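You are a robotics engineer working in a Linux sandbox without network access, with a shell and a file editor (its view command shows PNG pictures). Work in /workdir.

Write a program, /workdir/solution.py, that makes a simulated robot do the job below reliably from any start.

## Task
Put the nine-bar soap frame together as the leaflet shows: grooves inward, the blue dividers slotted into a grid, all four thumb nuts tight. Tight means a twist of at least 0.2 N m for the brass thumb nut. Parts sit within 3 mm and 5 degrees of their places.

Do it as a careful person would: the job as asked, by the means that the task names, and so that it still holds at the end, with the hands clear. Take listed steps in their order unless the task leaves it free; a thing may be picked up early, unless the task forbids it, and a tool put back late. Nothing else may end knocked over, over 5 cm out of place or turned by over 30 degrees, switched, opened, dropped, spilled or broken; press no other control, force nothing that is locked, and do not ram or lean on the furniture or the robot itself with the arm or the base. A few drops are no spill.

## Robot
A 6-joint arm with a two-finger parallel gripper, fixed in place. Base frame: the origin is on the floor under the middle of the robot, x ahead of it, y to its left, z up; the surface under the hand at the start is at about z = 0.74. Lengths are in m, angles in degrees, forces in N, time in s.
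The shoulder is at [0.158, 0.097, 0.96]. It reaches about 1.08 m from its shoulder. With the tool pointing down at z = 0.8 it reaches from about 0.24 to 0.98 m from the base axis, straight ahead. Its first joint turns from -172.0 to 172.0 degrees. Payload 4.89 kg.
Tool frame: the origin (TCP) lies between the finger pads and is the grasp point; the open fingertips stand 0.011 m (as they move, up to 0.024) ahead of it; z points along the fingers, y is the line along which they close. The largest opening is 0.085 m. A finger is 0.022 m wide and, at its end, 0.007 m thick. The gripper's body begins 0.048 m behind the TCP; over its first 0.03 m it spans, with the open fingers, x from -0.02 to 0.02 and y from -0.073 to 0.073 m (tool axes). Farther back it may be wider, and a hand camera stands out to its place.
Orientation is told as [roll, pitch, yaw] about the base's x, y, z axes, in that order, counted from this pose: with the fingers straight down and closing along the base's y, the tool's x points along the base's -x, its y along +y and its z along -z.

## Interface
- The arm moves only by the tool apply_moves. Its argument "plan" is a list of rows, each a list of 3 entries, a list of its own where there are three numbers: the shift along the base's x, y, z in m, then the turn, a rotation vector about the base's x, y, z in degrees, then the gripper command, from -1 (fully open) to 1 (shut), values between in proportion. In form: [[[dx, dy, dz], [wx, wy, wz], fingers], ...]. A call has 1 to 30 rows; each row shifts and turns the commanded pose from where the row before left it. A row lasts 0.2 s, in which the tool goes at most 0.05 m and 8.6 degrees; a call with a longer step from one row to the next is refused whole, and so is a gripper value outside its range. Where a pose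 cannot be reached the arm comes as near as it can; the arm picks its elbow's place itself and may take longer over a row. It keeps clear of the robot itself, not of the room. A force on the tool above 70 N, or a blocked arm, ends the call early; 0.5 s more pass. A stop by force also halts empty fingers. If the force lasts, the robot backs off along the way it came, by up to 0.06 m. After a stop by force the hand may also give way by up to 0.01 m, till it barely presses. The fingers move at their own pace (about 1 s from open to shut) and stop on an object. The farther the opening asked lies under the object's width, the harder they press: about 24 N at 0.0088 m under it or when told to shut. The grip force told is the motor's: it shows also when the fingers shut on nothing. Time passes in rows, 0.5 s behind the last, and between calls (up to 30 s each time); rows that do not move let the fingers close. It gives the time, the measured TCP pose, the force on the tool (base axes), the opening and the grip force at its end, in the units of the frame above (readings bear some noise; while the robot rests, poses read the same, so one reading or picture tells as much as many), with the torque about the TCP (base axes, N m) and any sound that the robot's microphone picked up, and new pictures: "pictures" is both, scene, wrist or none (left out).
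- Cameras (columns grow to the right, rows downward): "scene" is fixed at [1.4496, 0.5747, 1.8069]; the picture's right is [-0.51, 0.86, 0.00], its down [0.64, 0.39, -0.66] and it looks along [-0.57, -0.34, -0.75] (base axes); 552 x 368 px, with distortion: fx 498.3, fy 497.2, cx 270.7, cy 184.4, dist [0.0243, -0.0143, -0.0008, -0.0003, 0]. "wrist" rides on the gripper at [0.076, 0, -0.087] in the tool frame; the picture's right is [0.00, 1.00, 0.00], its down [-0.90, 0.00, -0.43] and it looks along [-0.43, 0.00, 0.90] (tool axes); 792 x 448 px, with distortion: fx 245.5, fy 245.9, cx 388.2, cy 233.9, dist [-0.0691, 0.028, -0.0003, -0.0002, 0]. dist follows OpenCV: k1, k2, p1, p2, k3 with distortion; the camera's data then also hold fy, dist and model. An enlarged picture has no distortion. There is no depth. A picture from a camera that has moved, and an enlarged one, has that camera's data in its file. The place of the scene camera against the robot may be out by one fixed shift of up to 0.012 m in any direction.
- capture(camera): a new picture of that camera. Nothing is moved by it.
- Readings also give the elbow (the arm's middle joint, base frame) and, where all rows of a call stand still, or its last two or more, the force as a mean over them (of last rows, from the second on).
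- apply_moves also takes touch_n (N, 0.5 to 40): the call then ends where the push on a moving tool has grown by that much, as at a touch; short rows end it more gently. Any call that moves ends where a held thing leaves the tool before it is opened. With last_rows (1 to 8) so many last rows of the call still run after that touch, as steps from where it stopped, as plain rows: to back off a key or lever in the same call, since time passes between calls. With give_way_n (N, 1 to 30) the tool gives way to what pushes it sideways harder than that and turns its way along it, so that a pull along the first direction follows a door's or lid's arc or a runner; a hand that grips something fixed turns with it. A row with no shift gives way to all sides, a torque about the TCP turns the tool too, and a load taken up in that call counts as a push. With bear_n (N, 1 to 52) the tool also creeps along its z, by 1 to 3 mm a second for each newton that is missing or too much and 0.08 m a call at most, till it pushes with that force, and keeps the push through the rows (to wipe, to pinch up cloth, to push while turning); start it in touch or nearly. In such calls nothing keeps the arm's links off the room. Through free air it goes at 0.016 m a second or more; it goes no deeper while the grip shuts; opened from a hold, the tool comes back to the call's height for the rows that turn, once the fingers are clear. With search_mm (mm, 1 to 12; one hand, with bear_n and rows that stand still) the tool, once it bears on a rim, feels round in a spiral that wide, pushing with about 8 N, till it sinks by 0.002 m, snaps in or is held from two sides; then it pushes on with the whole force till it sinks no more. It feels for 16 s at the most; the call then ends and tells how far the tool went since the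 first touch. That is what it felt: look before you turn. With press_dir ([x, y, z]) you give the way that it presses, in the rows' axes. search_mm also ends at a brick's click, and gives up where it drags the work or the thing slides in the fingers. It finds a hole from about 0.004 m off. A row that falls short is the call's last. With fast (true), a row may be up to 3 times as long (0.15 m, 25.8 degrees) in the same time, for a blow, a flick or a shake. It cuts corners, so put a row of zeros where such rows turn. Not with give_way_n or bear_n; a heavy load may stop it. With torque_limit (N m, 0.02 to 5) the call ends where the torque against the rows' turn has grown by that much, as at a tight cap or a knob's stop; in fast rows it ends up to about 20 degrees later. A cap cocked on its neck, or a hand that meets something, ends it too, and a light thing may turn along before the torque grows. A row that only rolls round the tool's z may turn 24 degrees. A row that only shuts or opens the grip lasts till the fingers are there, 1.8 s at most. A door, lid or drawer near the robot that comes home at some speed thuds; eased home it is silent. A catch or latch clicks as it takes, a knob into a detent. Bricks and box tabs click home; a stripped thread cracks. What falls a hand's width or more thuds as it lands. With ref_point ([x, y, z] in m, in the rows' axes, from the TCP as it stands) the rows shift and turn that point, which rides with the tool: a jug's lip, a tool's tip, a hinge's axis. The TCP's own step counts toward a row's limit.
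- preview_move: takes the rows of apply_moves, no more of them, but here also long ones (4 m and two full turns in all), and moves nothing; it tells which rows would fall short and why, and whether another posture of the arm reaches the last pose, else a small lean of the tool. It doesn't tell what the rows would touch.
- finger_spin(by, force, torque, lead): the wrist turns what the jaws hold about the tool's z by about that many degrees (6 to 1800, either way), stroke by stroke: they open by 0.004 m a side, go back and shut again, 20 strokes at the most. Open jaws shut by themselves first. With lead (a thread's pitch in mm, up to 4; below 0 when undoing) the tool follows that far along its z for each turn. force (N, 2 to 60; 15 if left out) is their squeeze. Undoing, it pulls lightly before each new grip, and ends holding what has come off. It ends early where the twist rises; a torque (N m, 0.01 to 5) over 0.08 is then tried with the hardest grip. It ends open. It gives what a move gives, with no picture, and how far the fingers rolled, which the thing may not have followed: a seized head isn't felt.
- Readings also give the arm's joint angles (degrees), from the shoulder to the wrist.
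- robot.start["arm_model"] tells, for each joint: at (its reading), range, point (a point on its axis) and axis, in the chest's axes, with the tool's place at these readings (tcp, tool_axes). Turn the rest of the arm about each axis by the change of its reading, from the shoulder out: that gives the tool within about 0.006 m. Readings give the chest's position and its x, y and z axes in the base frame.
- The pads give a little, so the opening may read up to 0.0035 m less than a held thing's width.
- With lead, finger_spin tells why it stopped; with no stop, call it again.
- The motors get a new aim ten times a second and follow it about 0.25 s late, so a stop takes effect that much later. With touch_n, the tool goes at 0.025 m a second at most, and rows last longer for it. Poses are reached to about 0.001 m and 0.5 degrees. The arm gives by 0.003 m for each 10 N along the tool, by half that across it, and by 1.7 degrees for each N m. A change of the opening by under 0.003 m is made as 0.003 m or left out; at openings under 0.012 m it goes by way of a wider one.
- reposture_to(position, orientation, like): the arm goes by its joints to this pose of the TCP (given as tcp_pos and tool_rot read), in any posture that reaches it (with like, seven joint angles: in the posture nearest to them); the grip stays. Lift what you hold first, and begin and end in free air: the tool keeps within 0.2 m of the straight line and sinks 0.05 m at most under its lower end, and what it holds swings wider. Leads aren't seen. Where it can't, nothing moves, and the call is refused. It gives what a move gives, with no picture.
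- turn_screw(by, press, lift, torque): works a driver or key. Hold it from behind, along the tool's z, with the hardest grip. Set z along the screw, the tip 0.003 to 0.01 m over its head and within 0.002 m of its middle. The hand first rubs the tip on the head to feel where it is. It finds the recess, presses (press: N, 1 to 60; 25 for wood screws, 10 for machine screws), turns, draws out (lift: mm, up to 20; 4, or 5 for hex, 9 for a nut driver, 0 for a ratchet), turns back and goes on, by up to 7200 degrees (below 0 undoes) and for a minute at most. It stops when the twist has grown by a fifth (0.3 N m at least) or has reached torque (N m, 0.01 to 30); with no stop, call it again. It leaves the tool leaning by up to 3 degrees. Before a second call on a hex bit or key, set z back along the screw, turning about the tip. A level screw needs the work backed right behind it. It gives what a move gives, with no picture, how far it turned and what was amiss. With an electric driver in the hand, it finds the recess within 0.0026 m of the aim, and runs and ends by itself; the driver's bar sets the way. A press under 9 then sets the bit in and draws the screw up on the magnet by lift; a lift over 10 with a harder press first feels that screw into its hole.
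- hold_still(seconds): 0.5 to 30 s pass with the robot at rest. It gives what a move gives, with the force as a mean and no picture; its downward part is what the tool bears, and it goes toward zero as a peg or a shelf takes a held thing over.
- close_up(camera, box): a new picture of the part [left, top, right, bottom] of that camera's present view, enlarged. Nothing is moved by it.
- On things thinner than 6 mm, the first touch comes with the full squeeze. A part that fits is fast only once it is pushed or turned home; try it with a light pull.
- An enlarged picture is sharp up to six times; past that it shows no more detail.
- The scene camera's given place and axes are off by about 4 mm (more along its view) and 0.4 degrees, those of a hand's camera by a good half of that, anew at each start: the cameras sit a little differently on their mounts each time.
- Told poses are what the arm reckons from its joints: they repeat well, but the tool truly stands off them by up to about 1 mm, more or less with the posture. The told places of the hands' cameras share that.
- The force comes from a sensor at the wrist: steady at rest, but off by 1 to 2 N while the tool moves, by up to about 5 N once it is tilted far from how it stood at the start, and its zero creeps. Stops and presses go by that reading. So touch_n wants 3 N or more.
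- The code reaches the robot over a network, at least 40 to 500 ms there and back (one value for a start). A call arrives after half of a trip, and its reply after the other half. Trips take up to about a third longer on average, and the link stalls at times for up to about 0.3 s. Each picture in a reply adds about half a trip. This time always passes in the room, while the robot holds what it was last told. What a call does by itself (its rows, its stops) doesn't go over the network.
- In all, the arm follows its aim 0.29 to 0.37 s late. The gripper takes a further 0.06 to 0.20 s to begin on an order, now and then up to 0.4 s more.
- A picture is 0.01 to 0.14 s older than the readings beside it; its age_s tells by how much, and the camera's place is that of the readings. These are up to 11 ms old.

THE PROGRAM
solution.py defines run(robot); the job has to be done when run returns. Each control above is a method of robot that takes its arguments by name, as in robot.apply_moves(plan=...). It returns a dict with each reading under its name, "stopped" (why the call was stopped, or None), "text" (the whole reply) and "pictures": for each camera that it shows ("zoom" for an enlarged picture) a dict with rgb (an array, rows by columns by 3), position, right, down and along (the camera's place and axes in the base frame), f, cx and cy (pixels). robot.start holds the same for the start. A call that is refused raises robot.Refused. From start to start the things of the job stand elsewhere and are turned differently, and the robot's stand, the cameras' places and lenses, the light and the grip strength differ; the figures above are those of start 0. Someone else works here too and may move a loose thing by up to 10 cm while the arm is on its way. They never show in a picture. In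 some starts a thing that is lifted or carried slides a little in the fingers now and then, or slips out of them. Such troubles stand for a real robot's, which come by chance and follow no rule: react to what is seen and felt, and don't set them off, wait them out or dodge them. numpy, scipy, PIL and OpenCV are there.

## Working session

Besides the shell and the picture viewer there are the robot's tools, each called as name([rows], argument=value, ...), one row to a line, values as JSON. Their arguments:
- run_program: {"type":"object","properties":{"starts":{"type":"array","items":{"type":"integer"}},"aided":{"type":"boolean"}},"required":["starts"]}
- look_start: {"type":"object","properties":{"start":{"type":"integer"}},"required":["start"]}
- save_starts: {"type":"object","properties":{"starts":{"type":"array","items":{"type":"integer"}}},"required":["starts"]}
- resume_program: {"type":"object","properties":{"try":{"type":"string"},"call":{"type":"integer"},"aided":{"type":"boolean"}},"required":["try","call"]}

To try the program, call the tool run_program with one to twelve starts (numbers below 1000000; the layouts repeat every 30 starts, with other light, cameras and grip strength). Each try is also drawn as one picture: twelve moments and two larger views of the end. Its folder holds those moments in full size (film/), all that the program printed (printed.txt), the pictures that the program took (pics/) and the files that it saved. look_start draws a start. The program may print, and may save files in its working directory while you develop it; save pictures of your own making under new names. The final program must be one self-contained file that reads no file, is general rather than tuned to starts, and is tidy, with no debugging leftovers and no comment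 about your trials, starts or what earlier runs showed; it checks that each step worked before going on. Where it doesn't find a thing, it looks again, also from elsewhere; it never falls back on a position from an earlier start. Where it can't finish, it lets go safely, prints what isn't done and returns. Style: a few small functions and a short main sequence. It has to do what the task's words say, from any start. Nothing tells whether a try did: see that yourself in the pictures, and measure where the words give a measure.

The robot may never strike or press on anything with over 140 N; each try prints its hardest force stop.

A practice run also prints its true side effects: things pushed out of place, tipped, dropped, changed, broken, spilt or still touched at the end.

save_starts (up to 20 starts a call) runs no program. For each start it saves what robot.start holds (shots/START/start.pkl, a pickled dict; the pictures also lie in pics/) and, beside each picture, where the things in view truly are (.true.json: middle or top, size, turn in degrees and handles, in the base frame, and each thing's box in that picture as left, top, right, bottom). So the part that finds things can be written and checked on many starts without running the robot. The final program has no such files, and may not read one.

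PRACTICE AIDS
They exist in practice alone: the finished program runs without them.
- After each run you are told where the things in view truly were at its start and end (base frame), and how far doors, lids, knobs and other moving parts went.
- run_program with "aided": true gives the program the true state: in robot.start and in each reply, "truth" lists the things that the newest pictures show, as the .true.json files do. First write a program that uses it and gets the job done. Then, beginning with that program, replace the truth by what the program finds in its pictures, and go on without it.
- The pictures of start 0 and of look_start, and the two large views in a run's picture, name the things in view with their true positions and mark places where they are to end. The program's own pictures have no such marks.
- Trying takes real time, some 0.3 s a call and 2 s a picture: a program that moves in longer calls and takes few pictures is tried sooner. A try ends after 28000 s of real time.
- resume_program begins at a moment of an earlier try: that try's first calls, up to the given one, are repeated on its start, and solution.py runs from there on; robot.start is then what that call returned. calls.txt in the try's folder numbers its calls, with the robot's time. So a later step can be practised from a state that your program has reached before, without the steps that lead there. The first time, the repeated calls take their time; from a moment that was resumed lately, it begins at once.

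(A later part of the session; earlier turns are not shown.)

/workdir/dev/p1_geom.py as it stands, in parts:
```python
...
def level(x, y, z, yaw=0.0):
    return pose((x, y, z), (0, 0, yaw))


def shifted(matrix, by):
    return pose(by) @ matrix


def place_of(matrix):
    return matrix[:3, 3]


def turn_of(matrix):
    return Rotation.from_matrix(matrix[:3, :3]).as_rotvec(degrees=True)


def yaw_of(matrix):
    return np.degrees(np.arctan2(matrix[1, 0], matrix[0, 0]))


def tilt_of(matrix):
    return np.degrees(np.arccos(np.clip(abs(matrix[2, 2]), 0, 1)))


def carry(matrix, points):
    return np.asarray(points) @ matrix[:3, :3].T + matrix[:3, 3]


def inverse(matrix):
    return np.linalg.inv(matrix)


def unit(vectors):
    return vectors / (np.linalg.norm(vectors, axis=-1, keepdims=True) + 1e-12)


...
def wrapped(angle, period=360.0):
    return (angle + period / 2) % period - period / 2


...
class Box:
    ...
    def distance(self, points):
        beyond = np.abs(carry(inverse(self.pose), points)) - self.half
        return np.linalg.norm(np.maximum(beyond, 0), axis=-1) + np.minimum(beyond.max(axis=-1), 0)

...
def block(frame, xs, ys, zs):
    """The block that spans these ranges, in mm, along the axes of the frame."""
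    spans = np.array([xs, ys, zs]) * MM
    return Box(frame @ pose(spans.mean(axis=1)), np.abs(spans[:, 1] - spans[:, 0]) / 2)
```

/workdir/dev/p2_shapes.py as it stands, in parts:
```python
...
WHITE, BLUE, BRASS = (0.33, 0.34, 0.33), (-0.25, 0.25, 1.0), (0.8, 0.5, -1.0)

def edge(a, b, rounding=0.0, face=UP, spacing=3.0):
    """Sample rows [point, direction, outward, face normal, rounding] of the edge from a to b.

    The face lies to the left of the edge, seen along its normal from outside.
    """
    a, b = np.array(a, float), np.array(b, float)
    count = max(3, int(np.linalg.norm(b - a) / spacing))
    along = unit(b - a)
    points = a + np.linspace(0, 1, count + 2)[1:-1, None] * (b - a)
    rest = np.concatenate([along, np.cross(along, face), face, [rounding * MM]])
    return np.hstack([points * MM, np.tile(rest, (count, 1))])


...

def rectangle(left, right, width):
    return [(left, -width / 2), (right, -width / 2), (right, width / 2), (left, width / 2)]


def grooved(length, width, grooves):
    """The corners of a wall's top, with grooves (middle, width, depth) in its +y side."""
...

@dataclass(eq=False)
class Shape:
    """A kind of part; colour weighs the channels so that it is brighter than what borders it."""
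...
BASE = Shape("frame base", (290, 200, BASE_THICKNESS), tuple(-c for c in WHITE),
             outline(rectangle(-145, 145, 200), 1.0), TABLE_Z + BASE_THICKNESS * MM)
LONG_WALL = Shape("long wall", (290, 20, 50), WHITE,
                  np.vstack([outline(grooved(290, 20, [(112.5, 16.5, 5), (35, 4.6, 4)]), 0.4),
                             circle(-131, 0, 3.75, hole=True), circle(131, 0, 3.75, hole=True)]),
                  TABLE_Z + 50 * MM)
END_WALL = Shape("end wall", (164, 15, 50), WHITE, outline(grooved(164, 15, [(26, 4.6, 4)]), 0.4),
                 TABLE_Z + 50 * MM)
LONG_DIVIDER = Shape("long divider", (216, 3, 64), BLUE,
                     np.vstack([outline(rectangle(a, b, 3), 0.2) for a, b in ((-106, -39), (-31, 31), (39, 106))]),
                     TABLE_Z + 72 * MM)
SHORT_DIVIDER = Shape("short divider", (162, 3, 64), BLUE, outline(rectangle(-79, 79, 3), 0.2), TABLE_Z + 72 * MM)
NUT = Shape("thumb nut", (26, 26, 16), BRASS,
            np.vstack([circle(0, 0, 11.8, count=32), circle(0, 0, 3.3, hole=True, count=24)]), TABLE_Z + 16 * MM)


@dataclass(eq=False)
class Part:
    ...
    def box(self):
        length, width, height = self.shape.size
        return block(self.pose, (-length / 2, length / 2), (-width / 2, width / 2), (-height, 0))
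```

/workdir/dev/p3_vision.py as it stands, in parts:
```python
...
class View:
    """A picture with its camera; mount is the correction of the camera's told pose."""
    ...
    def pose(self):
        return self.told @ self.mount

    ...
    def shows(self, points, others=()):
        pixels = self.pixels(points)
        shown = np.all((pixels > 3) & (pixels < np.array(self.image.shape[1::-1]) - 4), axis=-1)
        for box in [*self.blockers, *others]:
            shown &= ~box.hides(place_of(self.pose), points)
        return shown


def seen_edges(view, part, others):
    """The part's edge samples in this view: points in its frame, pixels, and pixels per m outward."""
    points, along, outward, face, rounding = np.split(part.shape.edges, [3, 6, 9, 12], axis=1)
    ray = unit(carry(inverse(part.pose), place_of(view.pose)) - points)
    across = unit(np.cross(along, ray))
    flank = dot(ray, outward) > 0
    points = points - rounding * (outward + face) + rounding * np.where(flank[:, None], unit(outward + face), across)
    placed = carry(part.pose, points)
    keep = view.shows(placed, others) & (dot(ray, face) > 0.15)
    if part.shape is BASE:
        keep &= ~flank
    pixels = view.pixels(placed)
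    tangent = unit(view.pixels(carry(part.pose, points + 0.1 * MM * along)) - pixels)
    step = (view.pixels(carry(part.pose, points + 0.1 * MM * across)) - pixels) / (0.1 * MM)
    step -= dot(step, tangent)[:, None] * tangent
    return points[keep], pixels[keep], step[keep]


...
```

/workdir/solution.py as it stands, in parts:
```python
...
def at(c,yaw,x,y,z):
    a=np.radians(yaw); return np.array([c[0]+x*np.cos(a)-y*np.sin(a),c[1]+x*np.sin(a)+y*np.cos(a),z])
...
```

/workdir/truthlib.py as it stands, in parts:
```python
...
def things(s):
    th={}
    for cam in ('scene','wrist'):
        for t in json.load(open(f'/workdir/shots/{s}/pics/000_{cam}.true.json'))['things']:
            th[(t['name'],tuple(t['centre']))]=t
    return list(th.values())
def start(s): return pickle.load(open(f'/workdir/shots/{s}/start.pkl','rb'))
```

View /workdir/pics/m.png

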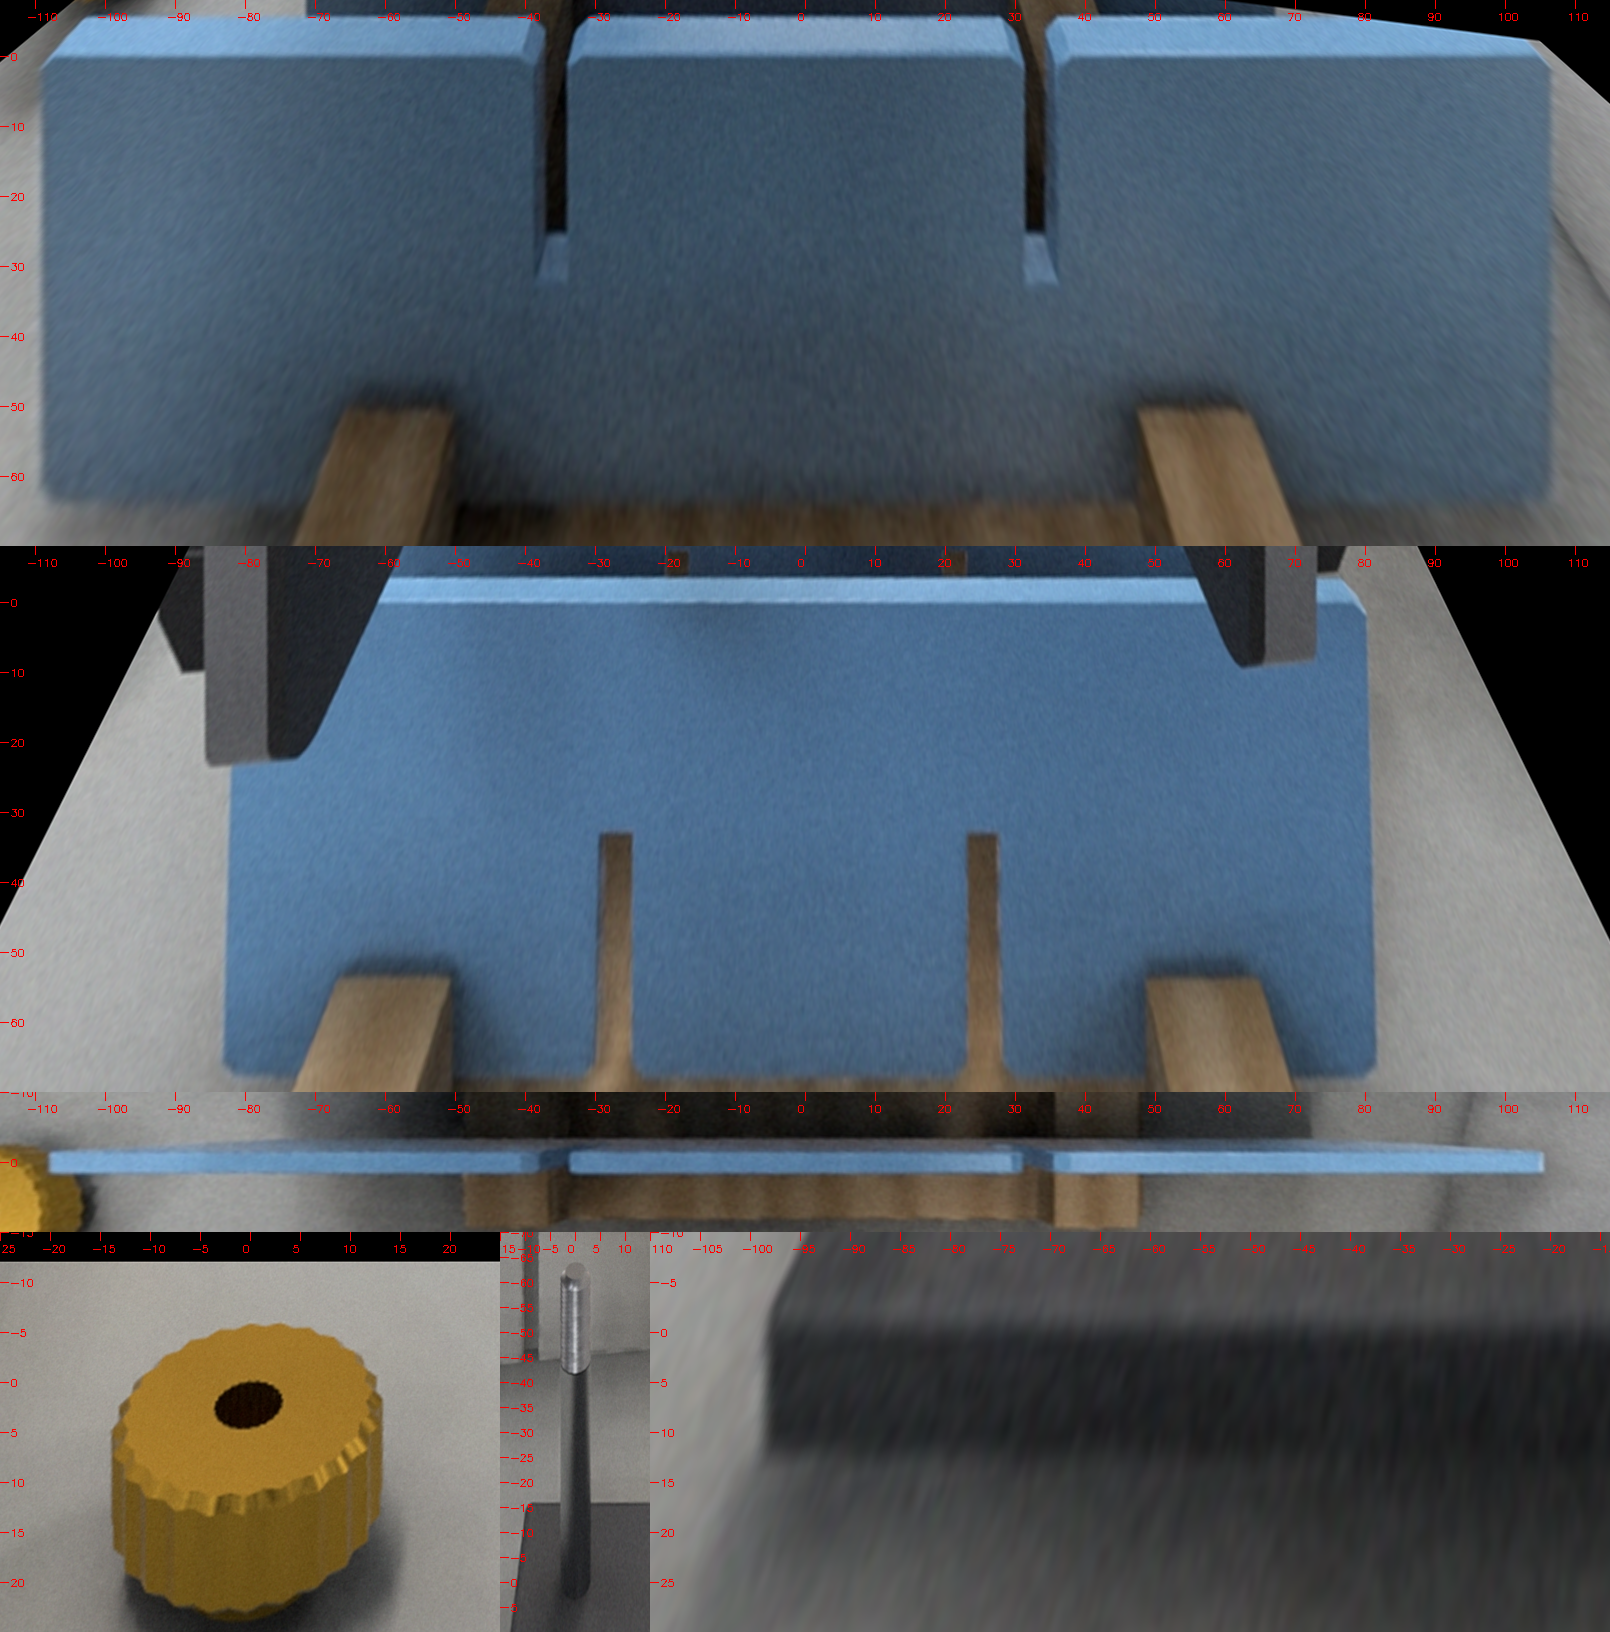

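```bash
cd /workdir/dev
python3 - <<'E'
import re
s=open('p2_shapes.py').read()
a=s.index('def edge('); b=s.index('def rectangle')
s=s[:a]+'''def edge(a, b, rounding=0.0, face=UP):
    """Sample rows [point, direction, outward, face normal, rounding] of the edge from a to b.

    The face lies to the left of the edge, seen along its normal from outside.
    """
    a, b = np.array(a, float), np.array(b, float)
    count = max(4, int(np.linalg.norm(b - a) / 3))
    along = unit(b - a)
    points = a + np.linspace(0, 1, count + 2)[1:-1, None] * (b - a)
    rest = np.concatenate([along, np.cross(along, face), face, [rounding * MM]])
    return np.hstack([points * MM, np.tile(rest, (count, 1))])


def outline(corners, rounding=0.0):
    """The edges of a top face with these corners, given anticlockwise."""
    return np.vstack([edge((*a, 0), (*b, 0), rounding) for a, b in zip(corners, corners[1:] + corners[:1])])


def circle(centre, radius, count, rounding=0.0, hole=False, face=UP):
    angles = np.linspace(0, 2 * np.pi, count, endpoint=False)
    spokes = np.stack([np.cos(angles), np.sin(angles), 0 * angles], axis=1)
    outward = -spokes if hole else spokes
    return np.hstack([(centre + radius * spokes) * MM, np.cross(face, outward), outward,
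                      np.tile([*face, rounding * MM], (count, 1))])


def strip_top(left, right, left_rounding, right_rounding):
    """The edges of a stretch of a divider's top between two chamfered ends."""
    return np.vstack([edge((left + 2, -1.5, 0), (right - 2, -1.5, 0), 0.2),
                      edge((right - 2, 1.5, 0), (left + 2, 1.5, 0), 0.2),
                      edge((right, -1.5, 0), (right, 1.5, 0), right_rounding),
                      edge((left, 1.5, 0), (left, -1.5, 0), left_rounding)])


'''+s[b:]
a=s.index('LONG_WALL ='); b=s.index('@dataclass(eq=False)\nclass Part')
s=s[:a]+'''LONG_WALL = Shape("long wall", (290, 20, 50), WHITE,
                  np.vstack([outline(grooved(290, 20, [(112.5, 16.5, 5), (35, 4.6, 4)]), 0.4),
                             *(circle((x, 0, 0), 3.75, 16, hole=True) for x in (-131, 131))]),
                  TABLE_Z + 50 * MM)
END_WALL = Shape("end wall", (164, 15, 50), WHITE, outline(grooved(164, 15, [(26, 4.6, 4)]), 0.4),
                 TABLE_Z + 50 * MM)
LONG_DIVIDER = Shape("long divider", (216, 3, 64), BLUE,
                     np.vstack([strip_top(-108, -37.3, 3, 2.2), strip_top(-32.7, 32.7, 2.2, 2.2),
                                strip_top(37.3, 108, 2.2, 3)]), TABLE_Z + 72 * MM)
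SHORT_DIVIDER = Shape("short divider", (162, 3, 64), BLUE, strip_top(-81, 81, 3, 3), TABLE_Z + 72 * MM)
NUT = Shape("thumb nut", (26, 26, 16), BRASS,
            np.vstack([circle((0, 0, 0), 12.7, 48, 1.4), circle((0, 0, 0), 3.3, 24, hole=True)]), TABLE_Z + 16 * MM)


'''+s[b:]
open('p2_shapes.py','w').write(s)
s=open('p3_vision.py').read()
s=s.replace('''    keep = view.shows(placed, others) & (dot(ray, face) > 0.15)
    if part.shape is BASE:
        keep &= ~flank
''','''    keep = view.shows(placed, others) & (dot(ray, face) > 0.15) & ~(flank & (rounding[:, 0] > 0.9 * MM))
''')
s+='''# ---------------------------------------------------------------- searching pictures for a part

def grid_about(centre, half, step, z):
    offsets = np.arange(-round(half / step), round(half / step) + 1) * step
    xs, ys = np.meshgrid(centre[0] + offsets, centre[1] + offsets)
    return np.stack([xs, ys, np.full_like(xs, z)], axis=-1)


def from_above(view, points):
    """The view's colours at a grid of points."""
    pixels = view.pixels(points).astype(np.float32)
    shrink = np.linalg.norm(np.diff(pixels[len(pixels) // 2], axis=0), axis=1)[len(pixels) // 2]
    image = cv2.GaussianBlur(view.image, (0, 0), max(0.4 * shrink, 0.3))
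    return cv2.remap(image, pixels[..., 0], pixels[..., 1], cv2.INTER_LINEAR)


def edge_field(views, colour, points, others):
    """For a level grid of points: the direction in which the colour falls there, up to length 1."""
    total, count = 0, 0
    for view in views:
        grey = cv2.GaussianBlur(from_above(view, points) @ np.float32(colour), (0, 0), 0.8)
        fall = -np.stack(np.gradient(grey)[::-1], axis=-1)
        shown = view.shows(points, others)[..., None]
        total = total + shown * fall / (np.linalg.norm(fall, axis=-1, keepdims=True) + 4)
        count = count + shown
    return np.float32(total / np.maximum(count, 1))


def edge_stencil(edges, yaw, step):
    """A two-channel kernel that averages an edge field along these edges, turned by yaw."""
    turn = level(0, 0, 0, yaw)[:2, :2]
    spots, outward = edges[:, :2] @ turn.T / step, edges[:, 6:8] @ turn.T
    half = np.ceil(np.abs(spots).max(axis=0)).astype(int) + 1
    stencil = np.zeros((2 * half[1] + 1, 2 * half[0] + 1, 2), np.float32)
    low = np.floor(spots).astype(int)
    for corner in product((0, 1), repeat=2):
        share = np.prod(1 - np.abs(spots - low - corner), axis=1, keepdims=True)
        np.add.at(stencil, tuple((low + corner + half).T[::-1]), share * outward / len(edges))
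    return stencil


def search(views, shape, centre, half, step, z=None, others=(), yaws=None, most=6):
    """The likeliest level poses of a shape within half (m) of the centre, as (score, Part), best first."""
    z = shape.rest_z if z is None else z
    radius = shape.size[0] * MM / 2
    points = grid_about(centre, half + radius, step, z)
    field = edge_field(views, shape.colour, points, others)
    if yaws is None:
        yaws = [0.0] if shape is NUT else np.arange(0, 180, np.degrees(1.5 * step / radius))
    best, best_yaw = np.full(points.shape[:2], -1.0), np.zeros(points.shape[:2])
    for yaw in yaws:
        stencil = edge_stencil(shape.edges, yaw, step)
        score = sum(cv2.filter2D(field[..., k], -1, stencil[..., k], borderType=cv2.BORDER_CONSTANT) for k in (0, 1))
        best_yaw[score > best] = yaw
        best = np.maximum(best, score)
    best[np.abs(points[..., :2] - centre[:2]).max(axis=-1) > half] = -1
    found = []
    while len(found) < most and best.max() > 0:
        spot = np.unravel_index(best.argmax(), best.shape)
        part = Part(shape, level(*points[spot], best_yaw[spot]))
        found.append((best[spot], part))
        best[part.box().distance(points) < 12 * MM] = -1
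    return found


'''
open('p3_vision.py','w').write(s)
E
cat > t4.py <<'E'
import sys; sys.path.insert(0,'..')
from lib import *; from truthlib import *
import time
for s in range(30):
    st=start(s); v=View(st['pictures']['scene']); t=time.time()
    c=v.pose[:3,3]+v.pose[:3,2]*(TABLE_Z-v.pose[2,3])/v.pose[2,2]
    f=search([v],BASE,np.array([.3,0]),.9,6*MM,most=3)
    T=[t for t in things(s) if t['name']=='frame base'][0]
    print(s,np.round(c[:2]-T['centre'][:2],2),' | '.join('%.2f %s %.0f'%(sc,np.round((place_of(p.pose)[:2]-T['centre'][:2])*1000),wrapped(yaw_of(p.pose)-T['yaw'],180)) for sc,p in f),round(time.time()-t,1))
E
python3 t4.py
```

```text
0 [-0.05  0.02] 0.73 [ 2. -2.] 1 | 0.48 [-190.    4.] 1 | 0.44 [344.  16.] 10 0.9
1 [-0.02  0.01] 0.63 [7. 7.] -1 | 0.53 [277.  37.] -89 | 0.51 [-1103.  -299.] 17 0.9
2 [-0.08 -0.08] 0.58 [-2. 18.] 0 | 0.44 [-968. -864.] 36 | 0.43 [-776. -750.] 28 0.9
3 [ 0.07 -0.06] 0.71 [ -8. -11.] -2 | 0.44 [-194.   25.] -20 | 0.42 [286. 295.] 0 0.9
4 [-0.05  0.06] 0.65 [-4. 13.] 0 | 0.52 [-196.  -17.] 82 | 0.45 [ -88. -341.] -6 0.9
5 [-0.2  -0.02] 0.76 [-12.  15.] -1 | 0.57 [378.  27.] -79 | 0.53 [ 72. 315.] 1 0.9
6 [-0.08  0.06] 0.70 [ 9. 15.] -1 | 0.46 [-213.   -3.] -1 | 0.43 [-579.  -15.] 87 0.9
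7 [-0.1  -0.12] 0.80 [-1.  4.] -0 | 0.48 [-331. -122.] 7 | 0.43 [-175. -608.] -84 0.9
8 [ 0.07 -0.08] 0.70 [-5.  1.] 0 | 0.59 [457. -35.] 89 | 0.54 [ 433. -389.] -59 0.8
9 [ 0.09 -0.01] 0.73 [-12.  -1.] 0 | 0.47 [-198.   -1.] 0 | 0.43 [348. -31.] -88 0.9
10 [-0.09  0.  ] 0.65 [13. -8.] 1 | 0.53 [-323.  352.] 89 | 0.49 [271. 202.] -2 1.0
11 [-0.07  0.02] 0.66 [ 6. 10.] 0 | 0.52 [-1158.  -326.] 21 | 0.44 [-1308.  -380.] 18 1.0
12 [-0.04  0.01] 0.67 [6. 7.] 3 | 0.45 [-162.    1.] 3 | 0.43 [-960. -551.] 38 0.9
13 [-0.12 -0.04] 0.73 [18.  9.] 0 | 0.40 [-12. 309.] -2 | 0.37 [-138. -747.] 53 0.9
14 [-0.08  0.09] 0.71 [ -9. -11.] 1 | 0.42 [-1137.    73.] 4 | 0.40 [ 195. -377.] 75 0.9
15 [-0.08 -0.02] 0.58 [400.  19.] -90 | 0.57 [10.  1.] -2 | 0.53 [ 328. -401.] 66 0.9
16 [0.06 0.04] 0.76 [3. 3.] 1 | 0.65 [363. 405.] -87 | 0.50 [573. 417.] -10 0.9
17 [-0.05  0.08] 0.69 [-10.  -8.] 1 | 0.55 [-346.  364.] 89 | 0.50 [ 104. -134.] -2 0.9
18 [-0.14  0.09] 0.72 [  7. -12.] 0 | 0.56 [-497.   18.] -85 | 0.50 [-563. -174.] -7 0.9
19 [-0.12  0.02] 0.68 [2. 4.] 0 | 0.57 [-406.  598.] 0 | 0.51 [-334.  370.] 88 1.0
20 [-0.11  0.03] 0.77 [18. 21.] -0 | 0.52 [-1110.  -261.] 30 | 0.44 [-486.  183.] 16 0.9
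21 [0.03 0.1 ] 0.82 [ -3. -10.] -0 | 0.60 [363. 308.] -81 | 0.51 [447. 476.] -81 0.9
22 [-0.1   0.03] 0.64 [16. 13.] 0 | 0.48 [-608.  -71.] 11 | 0.46 [-476.  139.] 11 1.0
23 [-0.11  0.02] 0.63 [ 0. 15.] 0 | 0.48 [-780.  219.] 4 | 0.42 [-1164.   -27.] 14 0.9
24 [-0.15  0.01] 0.70 [19. 20.] -2 | 0.55 [-137.  356.] 2 | 0.45 [-485.  266.] -62 1.0
25 [0.03 0.01] 0.75 [-7. -6.] -1 | 0.44 [419. -36.] -7 | 0.44 [425.  84.] -1 1.0
26 [-0.09 -0.07] 0.59 [ 8. -7.] 1 | 0.50 [-22. 317.] -5 | 0.46 [-196.  -25.] 82 1.0
27 [-0.12 -0.02] 0.75 [14. -3.] -2 | 0.52 [-160.  -15.] 5 | 0.47 [-106. -387.] 5 0.9
28 [-0.01  0.1 ] 0.69 [-24.  -6.] 2 | 0.50 [-432.  564.] 2 | 0.49 [  96. -126.] 6 1.0
29 [ 0.01 -0.  ] 0.75 [-4. -1.] 2 | 0.49 [-166.   -1.] 8 | 0.45 [446.  77.] 2 0.9
```

```bash
cd /workdir/dev; cat > p4_arm.py <<'E'
# ---------------------------------------------------------------- the arm

POINTING_DOWN = pose(turn=(0, 180, 0))
UPPER_ARM, FOREARM, WRIST_ASIDE, WRIST_AHEAD, HAND_LENGTH = 0.425, 0.392, 0.134, 0.1, 0.242
TRAVEL_Z = 0.90
OVER_LEAFLET_Z = 1.08


def hand_down(position, yaw, lean=(0, 0, 0)):
    """The tool's pose with the fingers down, turned by yaw and then leant by a rotation vector."""
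    return pose(position, lean) @ level(0, 0, 0, yaw) @ POINTING_DOWN


def yaw_and_lean(tool):
    axis = np.cross(-UP, tool[:3, 2])
    lean = unit(axis) * tilt_of(tool)
    return yaw_of(pose(turn=-lean) @ tool @ POINTING_DOWN), lean


@dataclass
class Posture:
    """How the arm stands for a pose of the tool."""
    slack: float
    swing: float
    roll: float
    wrist: np.ndarray

    def is_possible(self, spare=2 * MM):
        return spare < self.slack < 0.62 and abs(self.swing) < 165 and abs(self.roll) < 170


class Arm:
    """Moves the robot and keeps its last readings."""

    def __init__(self, robot):
        self.robot, self.reply = robot, robot.start
        self.shoulder = np.add(robot.start["chest position"], robot.start["arm_model"]["point"][0])
        self.aim, self.opening = self.tool, 0.085

    @property
    def tool(self):
        turn = Rotation.from_euler("xyz", self.reply["tool_rot"], degrees=True).as_rotvec(degrees=True)
        return pose(self.reply["tcp_pos"], turn) @ POINTING_DOWN

    @property
    def width(self):
        return self.reply["grip_width"]

    def posture(self, tool):
        """The reach left over, the first and last joint's angles, and points along the wrist's housings."""
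        ahead, fingers = tool[:3, 2], tool[:3, 1]
        centre = place_of(tool) - HAND_LENGTH * ahead
        x, y, _ = centre - self.shoulder
        swing = np.arctan2(y, x) - np.arcsin(min(WRIST_ASIDE / np.hypot(x, y), 1))
        aside = np.array([-np.sin(swing), np.cos(swing), 0])
        outward = unit(np.cross(ahead, aside))
        knee = centre - WRIST_AHEAD * outward
        slack = UPPER_ARM + FOREARM - np.linalg.norm(knee - WRIST_ASIDE * aside - self.shoulder)
        roll = np.arctan2(fingers @ outward, fingers @ np.cross(outward, ahead))
        wrist = np.vstack([np.linspace(knee - 0.15 * aside, knee, 8), np.linspace(knee, centre, 4),
                           np.linspace(centre, centre + 0.14 * ahead, 5)])
        return Posture(slack, np.degrees(swing), np.degrees(roll), wrist)

    def path(self, start, goal, step, turn_step):
        """Poses along a straight line; the hand turns the way round that its last joint allows."""
        ends = []
        for tool in (start, goal):
            (yaw, lean), posture = yaw_and_lean(tool), self.posture(tool)
            free_yaw = posture.swing - posture.roll
            ends.append(np.array([*place_of(tool), free_yaw + wrapped(yaw - free_yaw), *lean]))
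        change = ends[1] - ends[0]
        count = max(np.linalg.norm(change[:3]) / step, (abs(change[3]) + np.linalg.norm(change[4:])) / turn_step)
        return [hand_down(v[:3], v[3], v[4:]) for v in np.linspace(*ends, int(count) + 2)[1:]]

    def follow(self, poses, **options):
        """Goes through the poses, one a row. Returns why it stopped early, or None."""
        for first in range(0, len(poses), 30):
            rows = []
            for goal in poses[first:first + 30]:
                rows.append([(place_of(goal) - place_of(self.aim)).tolist(), turn_of(goal @ inverse(self.aim)).tolist(),
                             float(np.clip(1 - self.opening / 0.0425, -1, 1))])
                self.aim = goal
            self.reply = self.robot.apply_moves(plan=rows, **options)
            if self.reply["stopped"]:
                self.aim = self.tool
                return self.reply["stopped"]
        return None

    def move(self, *goals, step=0.04, turn_step=8.0, **options):
        poses = [self.aim]
        for goal in goals:
            poses += self.path(poses[-1], goal, step, turn_step)
        return self.follow(poses[1:] + poses[-1:], **options)

    def set_opening(self, opening):
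        self.opening = opening
        return self.follow([self.aim])


E
cat > p5_cam.py <<'E'
# ---------------------------------------------------------------- the hand's camera

class Eye:
    """The camera on the hand, with the correction of its mount."""

    def __init__(self, arm):
        self.arm, self.mount = arm, np.eye(4)
        self.picture = arm.robot.start["pictures"]["wrist"]
        self.seat = inverse(arm.tool) @ View(self.picture).told

    def tool_in(self, view):
        return view.told @ inverse(self.seat)

    def look(self, points=None):
        """An enlarged picture of these points, or of all that lies ahead of the fingers."""
        height, width = self.picture["rgb"].shape[:2]
        box = np.array([0, 0, width, 0.8 * height])
        if points is not None:
            plain = View(self.picture, self.mount)
            plain.told = self.arm.tool @ self.seat
            pixels = plain.pixels(points)
            low, high = np.clip([pixels.min(axis=0) - 12, pixels.max(axis=0) + 12], box[:2], box[2:])
            size = np.maximum(high - low, (width / 6, height / 6))
            corner = np.clip((low + high - size) / 2, 0, (width, height) - size)
            box = np.concatenate([corner, corner + size])
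        reply = self.arm.robot.close_up(camera="wrist", box=[int(v) for v in box])
        view = View(reply["pictures"]["zoom"], self.mount)
        view.blockers = hand_blocks(self.tool_in(view), self.arm.width)
        return view


def hand_blocks(tool, opening):
    """Blocks that cover the gripper."""
    gap, tip = opening / MM / 2, 25
    blocks = [block(tool, (-24, 24), (-75, 75), (-75, -45))]
    for side in (-1, 1):
        blocks += [block(tool, (-13, 13), (side * (gap - 1), side * (gap + 11)), (-20, tip)),
                   block(tool, (-21, 21), (side * max(gap - 12, 0), side * (gap + 42)), (-45, -14))]
    return blocks


E
cat > build.py <<'E'
import glob,sys,os
d=os.path.dirname(os.path.abspath(__file__))
src=''.join(open(f).read() for f in sorted(glob.glob(d+'/p[0-9]*.py'))).rstrip('\n')+'\n'
for extra in sys.argv[1:]: src+='\n\n'+open(os.path.join(d,extra)).read()
compile(src,'solution.py','exec')
open(d+'/../solution.py','w').write(src); print(len(src.splitlines()),'lines')
E
cat > x_survey.py <<'E'
def run(robot):
    np.set_printoptions(precision=2,suppress=True,linewidth=200)
    arm=Arm(robot); eye=Eye(arm)
    T=[t for t in robot.start['truth'] if t['name']=='frame base'][0]
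    c=np.array(T['centre']); 
    arm.opening=0.03
    p=place_of(arm.tool); arm.move(shifted(arm.tool,(0,0,max(OVER_LEAFLET_Z-p[2],0))))
    r=c[:2]-arm.shoulder[:2]; spot=arm.shoulder[:2]+unit(r)*min(np.linalg.norm(r),.8)
    sw=arm.posture(hand_down((*spot,1.08),0)).swing
    mid=sw+wrapped(T['yaw']-sw,180)
    ya=mid+90; yb=mid-90
    if abs(ya-sw)>168: ya=sw+168
    if abs(yb-sw)>168: yb=sw-168
    for z,yaw in ((1.08,ya),(.91,ya),(.91,mid),(.91,yb),(1.08,yb)):
        s=arm.move(hand_down((*spot,z),yaw)); po=arm.posture(arm.tool)
        print(s,arm.reply['joint angles'],round(po.swing,1),round(po.roll,1),round(po.slack,3))
        if z>1: eye.look()
        else: eye.look(carry(level(*c[:2],.756,T['yaw']),[(x*.16,y*.115,0) for x in(-1,1) for y in (-1,1)]))
    if abs(c[0]-.694)<.002:
        rng=np.random.default_rng(0)
        for method in ('plain','back','dither','slowback'):
            out=[]
            for k in range(5):
                goal=hand_down((.68+.03*k,.05,.9),10*k)
                arm.move(goal); errs=[]
                for i in range(5):
                    e=np.concatenate([(place_of(goal)-place_of(arm.tool))/MM,turn_of(goal@inverse(arm.tool))]); errs.append(e)
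                    if method=='plain':
                        a=shifted(arm.aim,e[:3]*MM); a[:3,:3]=(pose(turn=e[3:])@a)[:3,:3]; arm.follow([a,a])
                    elif method in('back','slowback'):
                        a=shifted(arm.aim,e[:3]*MM*.7); a[:3,:3]=(pose(turn=e[3:]*.7)@a)[:3,:3]
                        b=lambda f:shifted(a,np.array((0,2,3))*MM*f)@pose(turn=(f*1.0,f*.5,f*2))
                        arm.follow([b(1),b(1),b(.5),a,a] if method=='back' else [b(1),b(1),b(.8),b(.6),b(.4),b(.2),a,a])
                    else:
                        b=lambda f:shifted(goal,np.array((1.5,1.5,1.5))*MM*f)@pose(turn=(f*1.0,f*1,f*1.2))
                        arm.follow([b(f) for f in (1,1,-.8,-.8,.6,.6,-.45,-.45,.3,.3,-.15,0,0)])
                out.append(errs)
            out=np.array(out); print(method); print(np.sqrt((out**2).mean(0))); print(out[0])
E
python3 build.py x_survey.py
```

```text
580 lines
```

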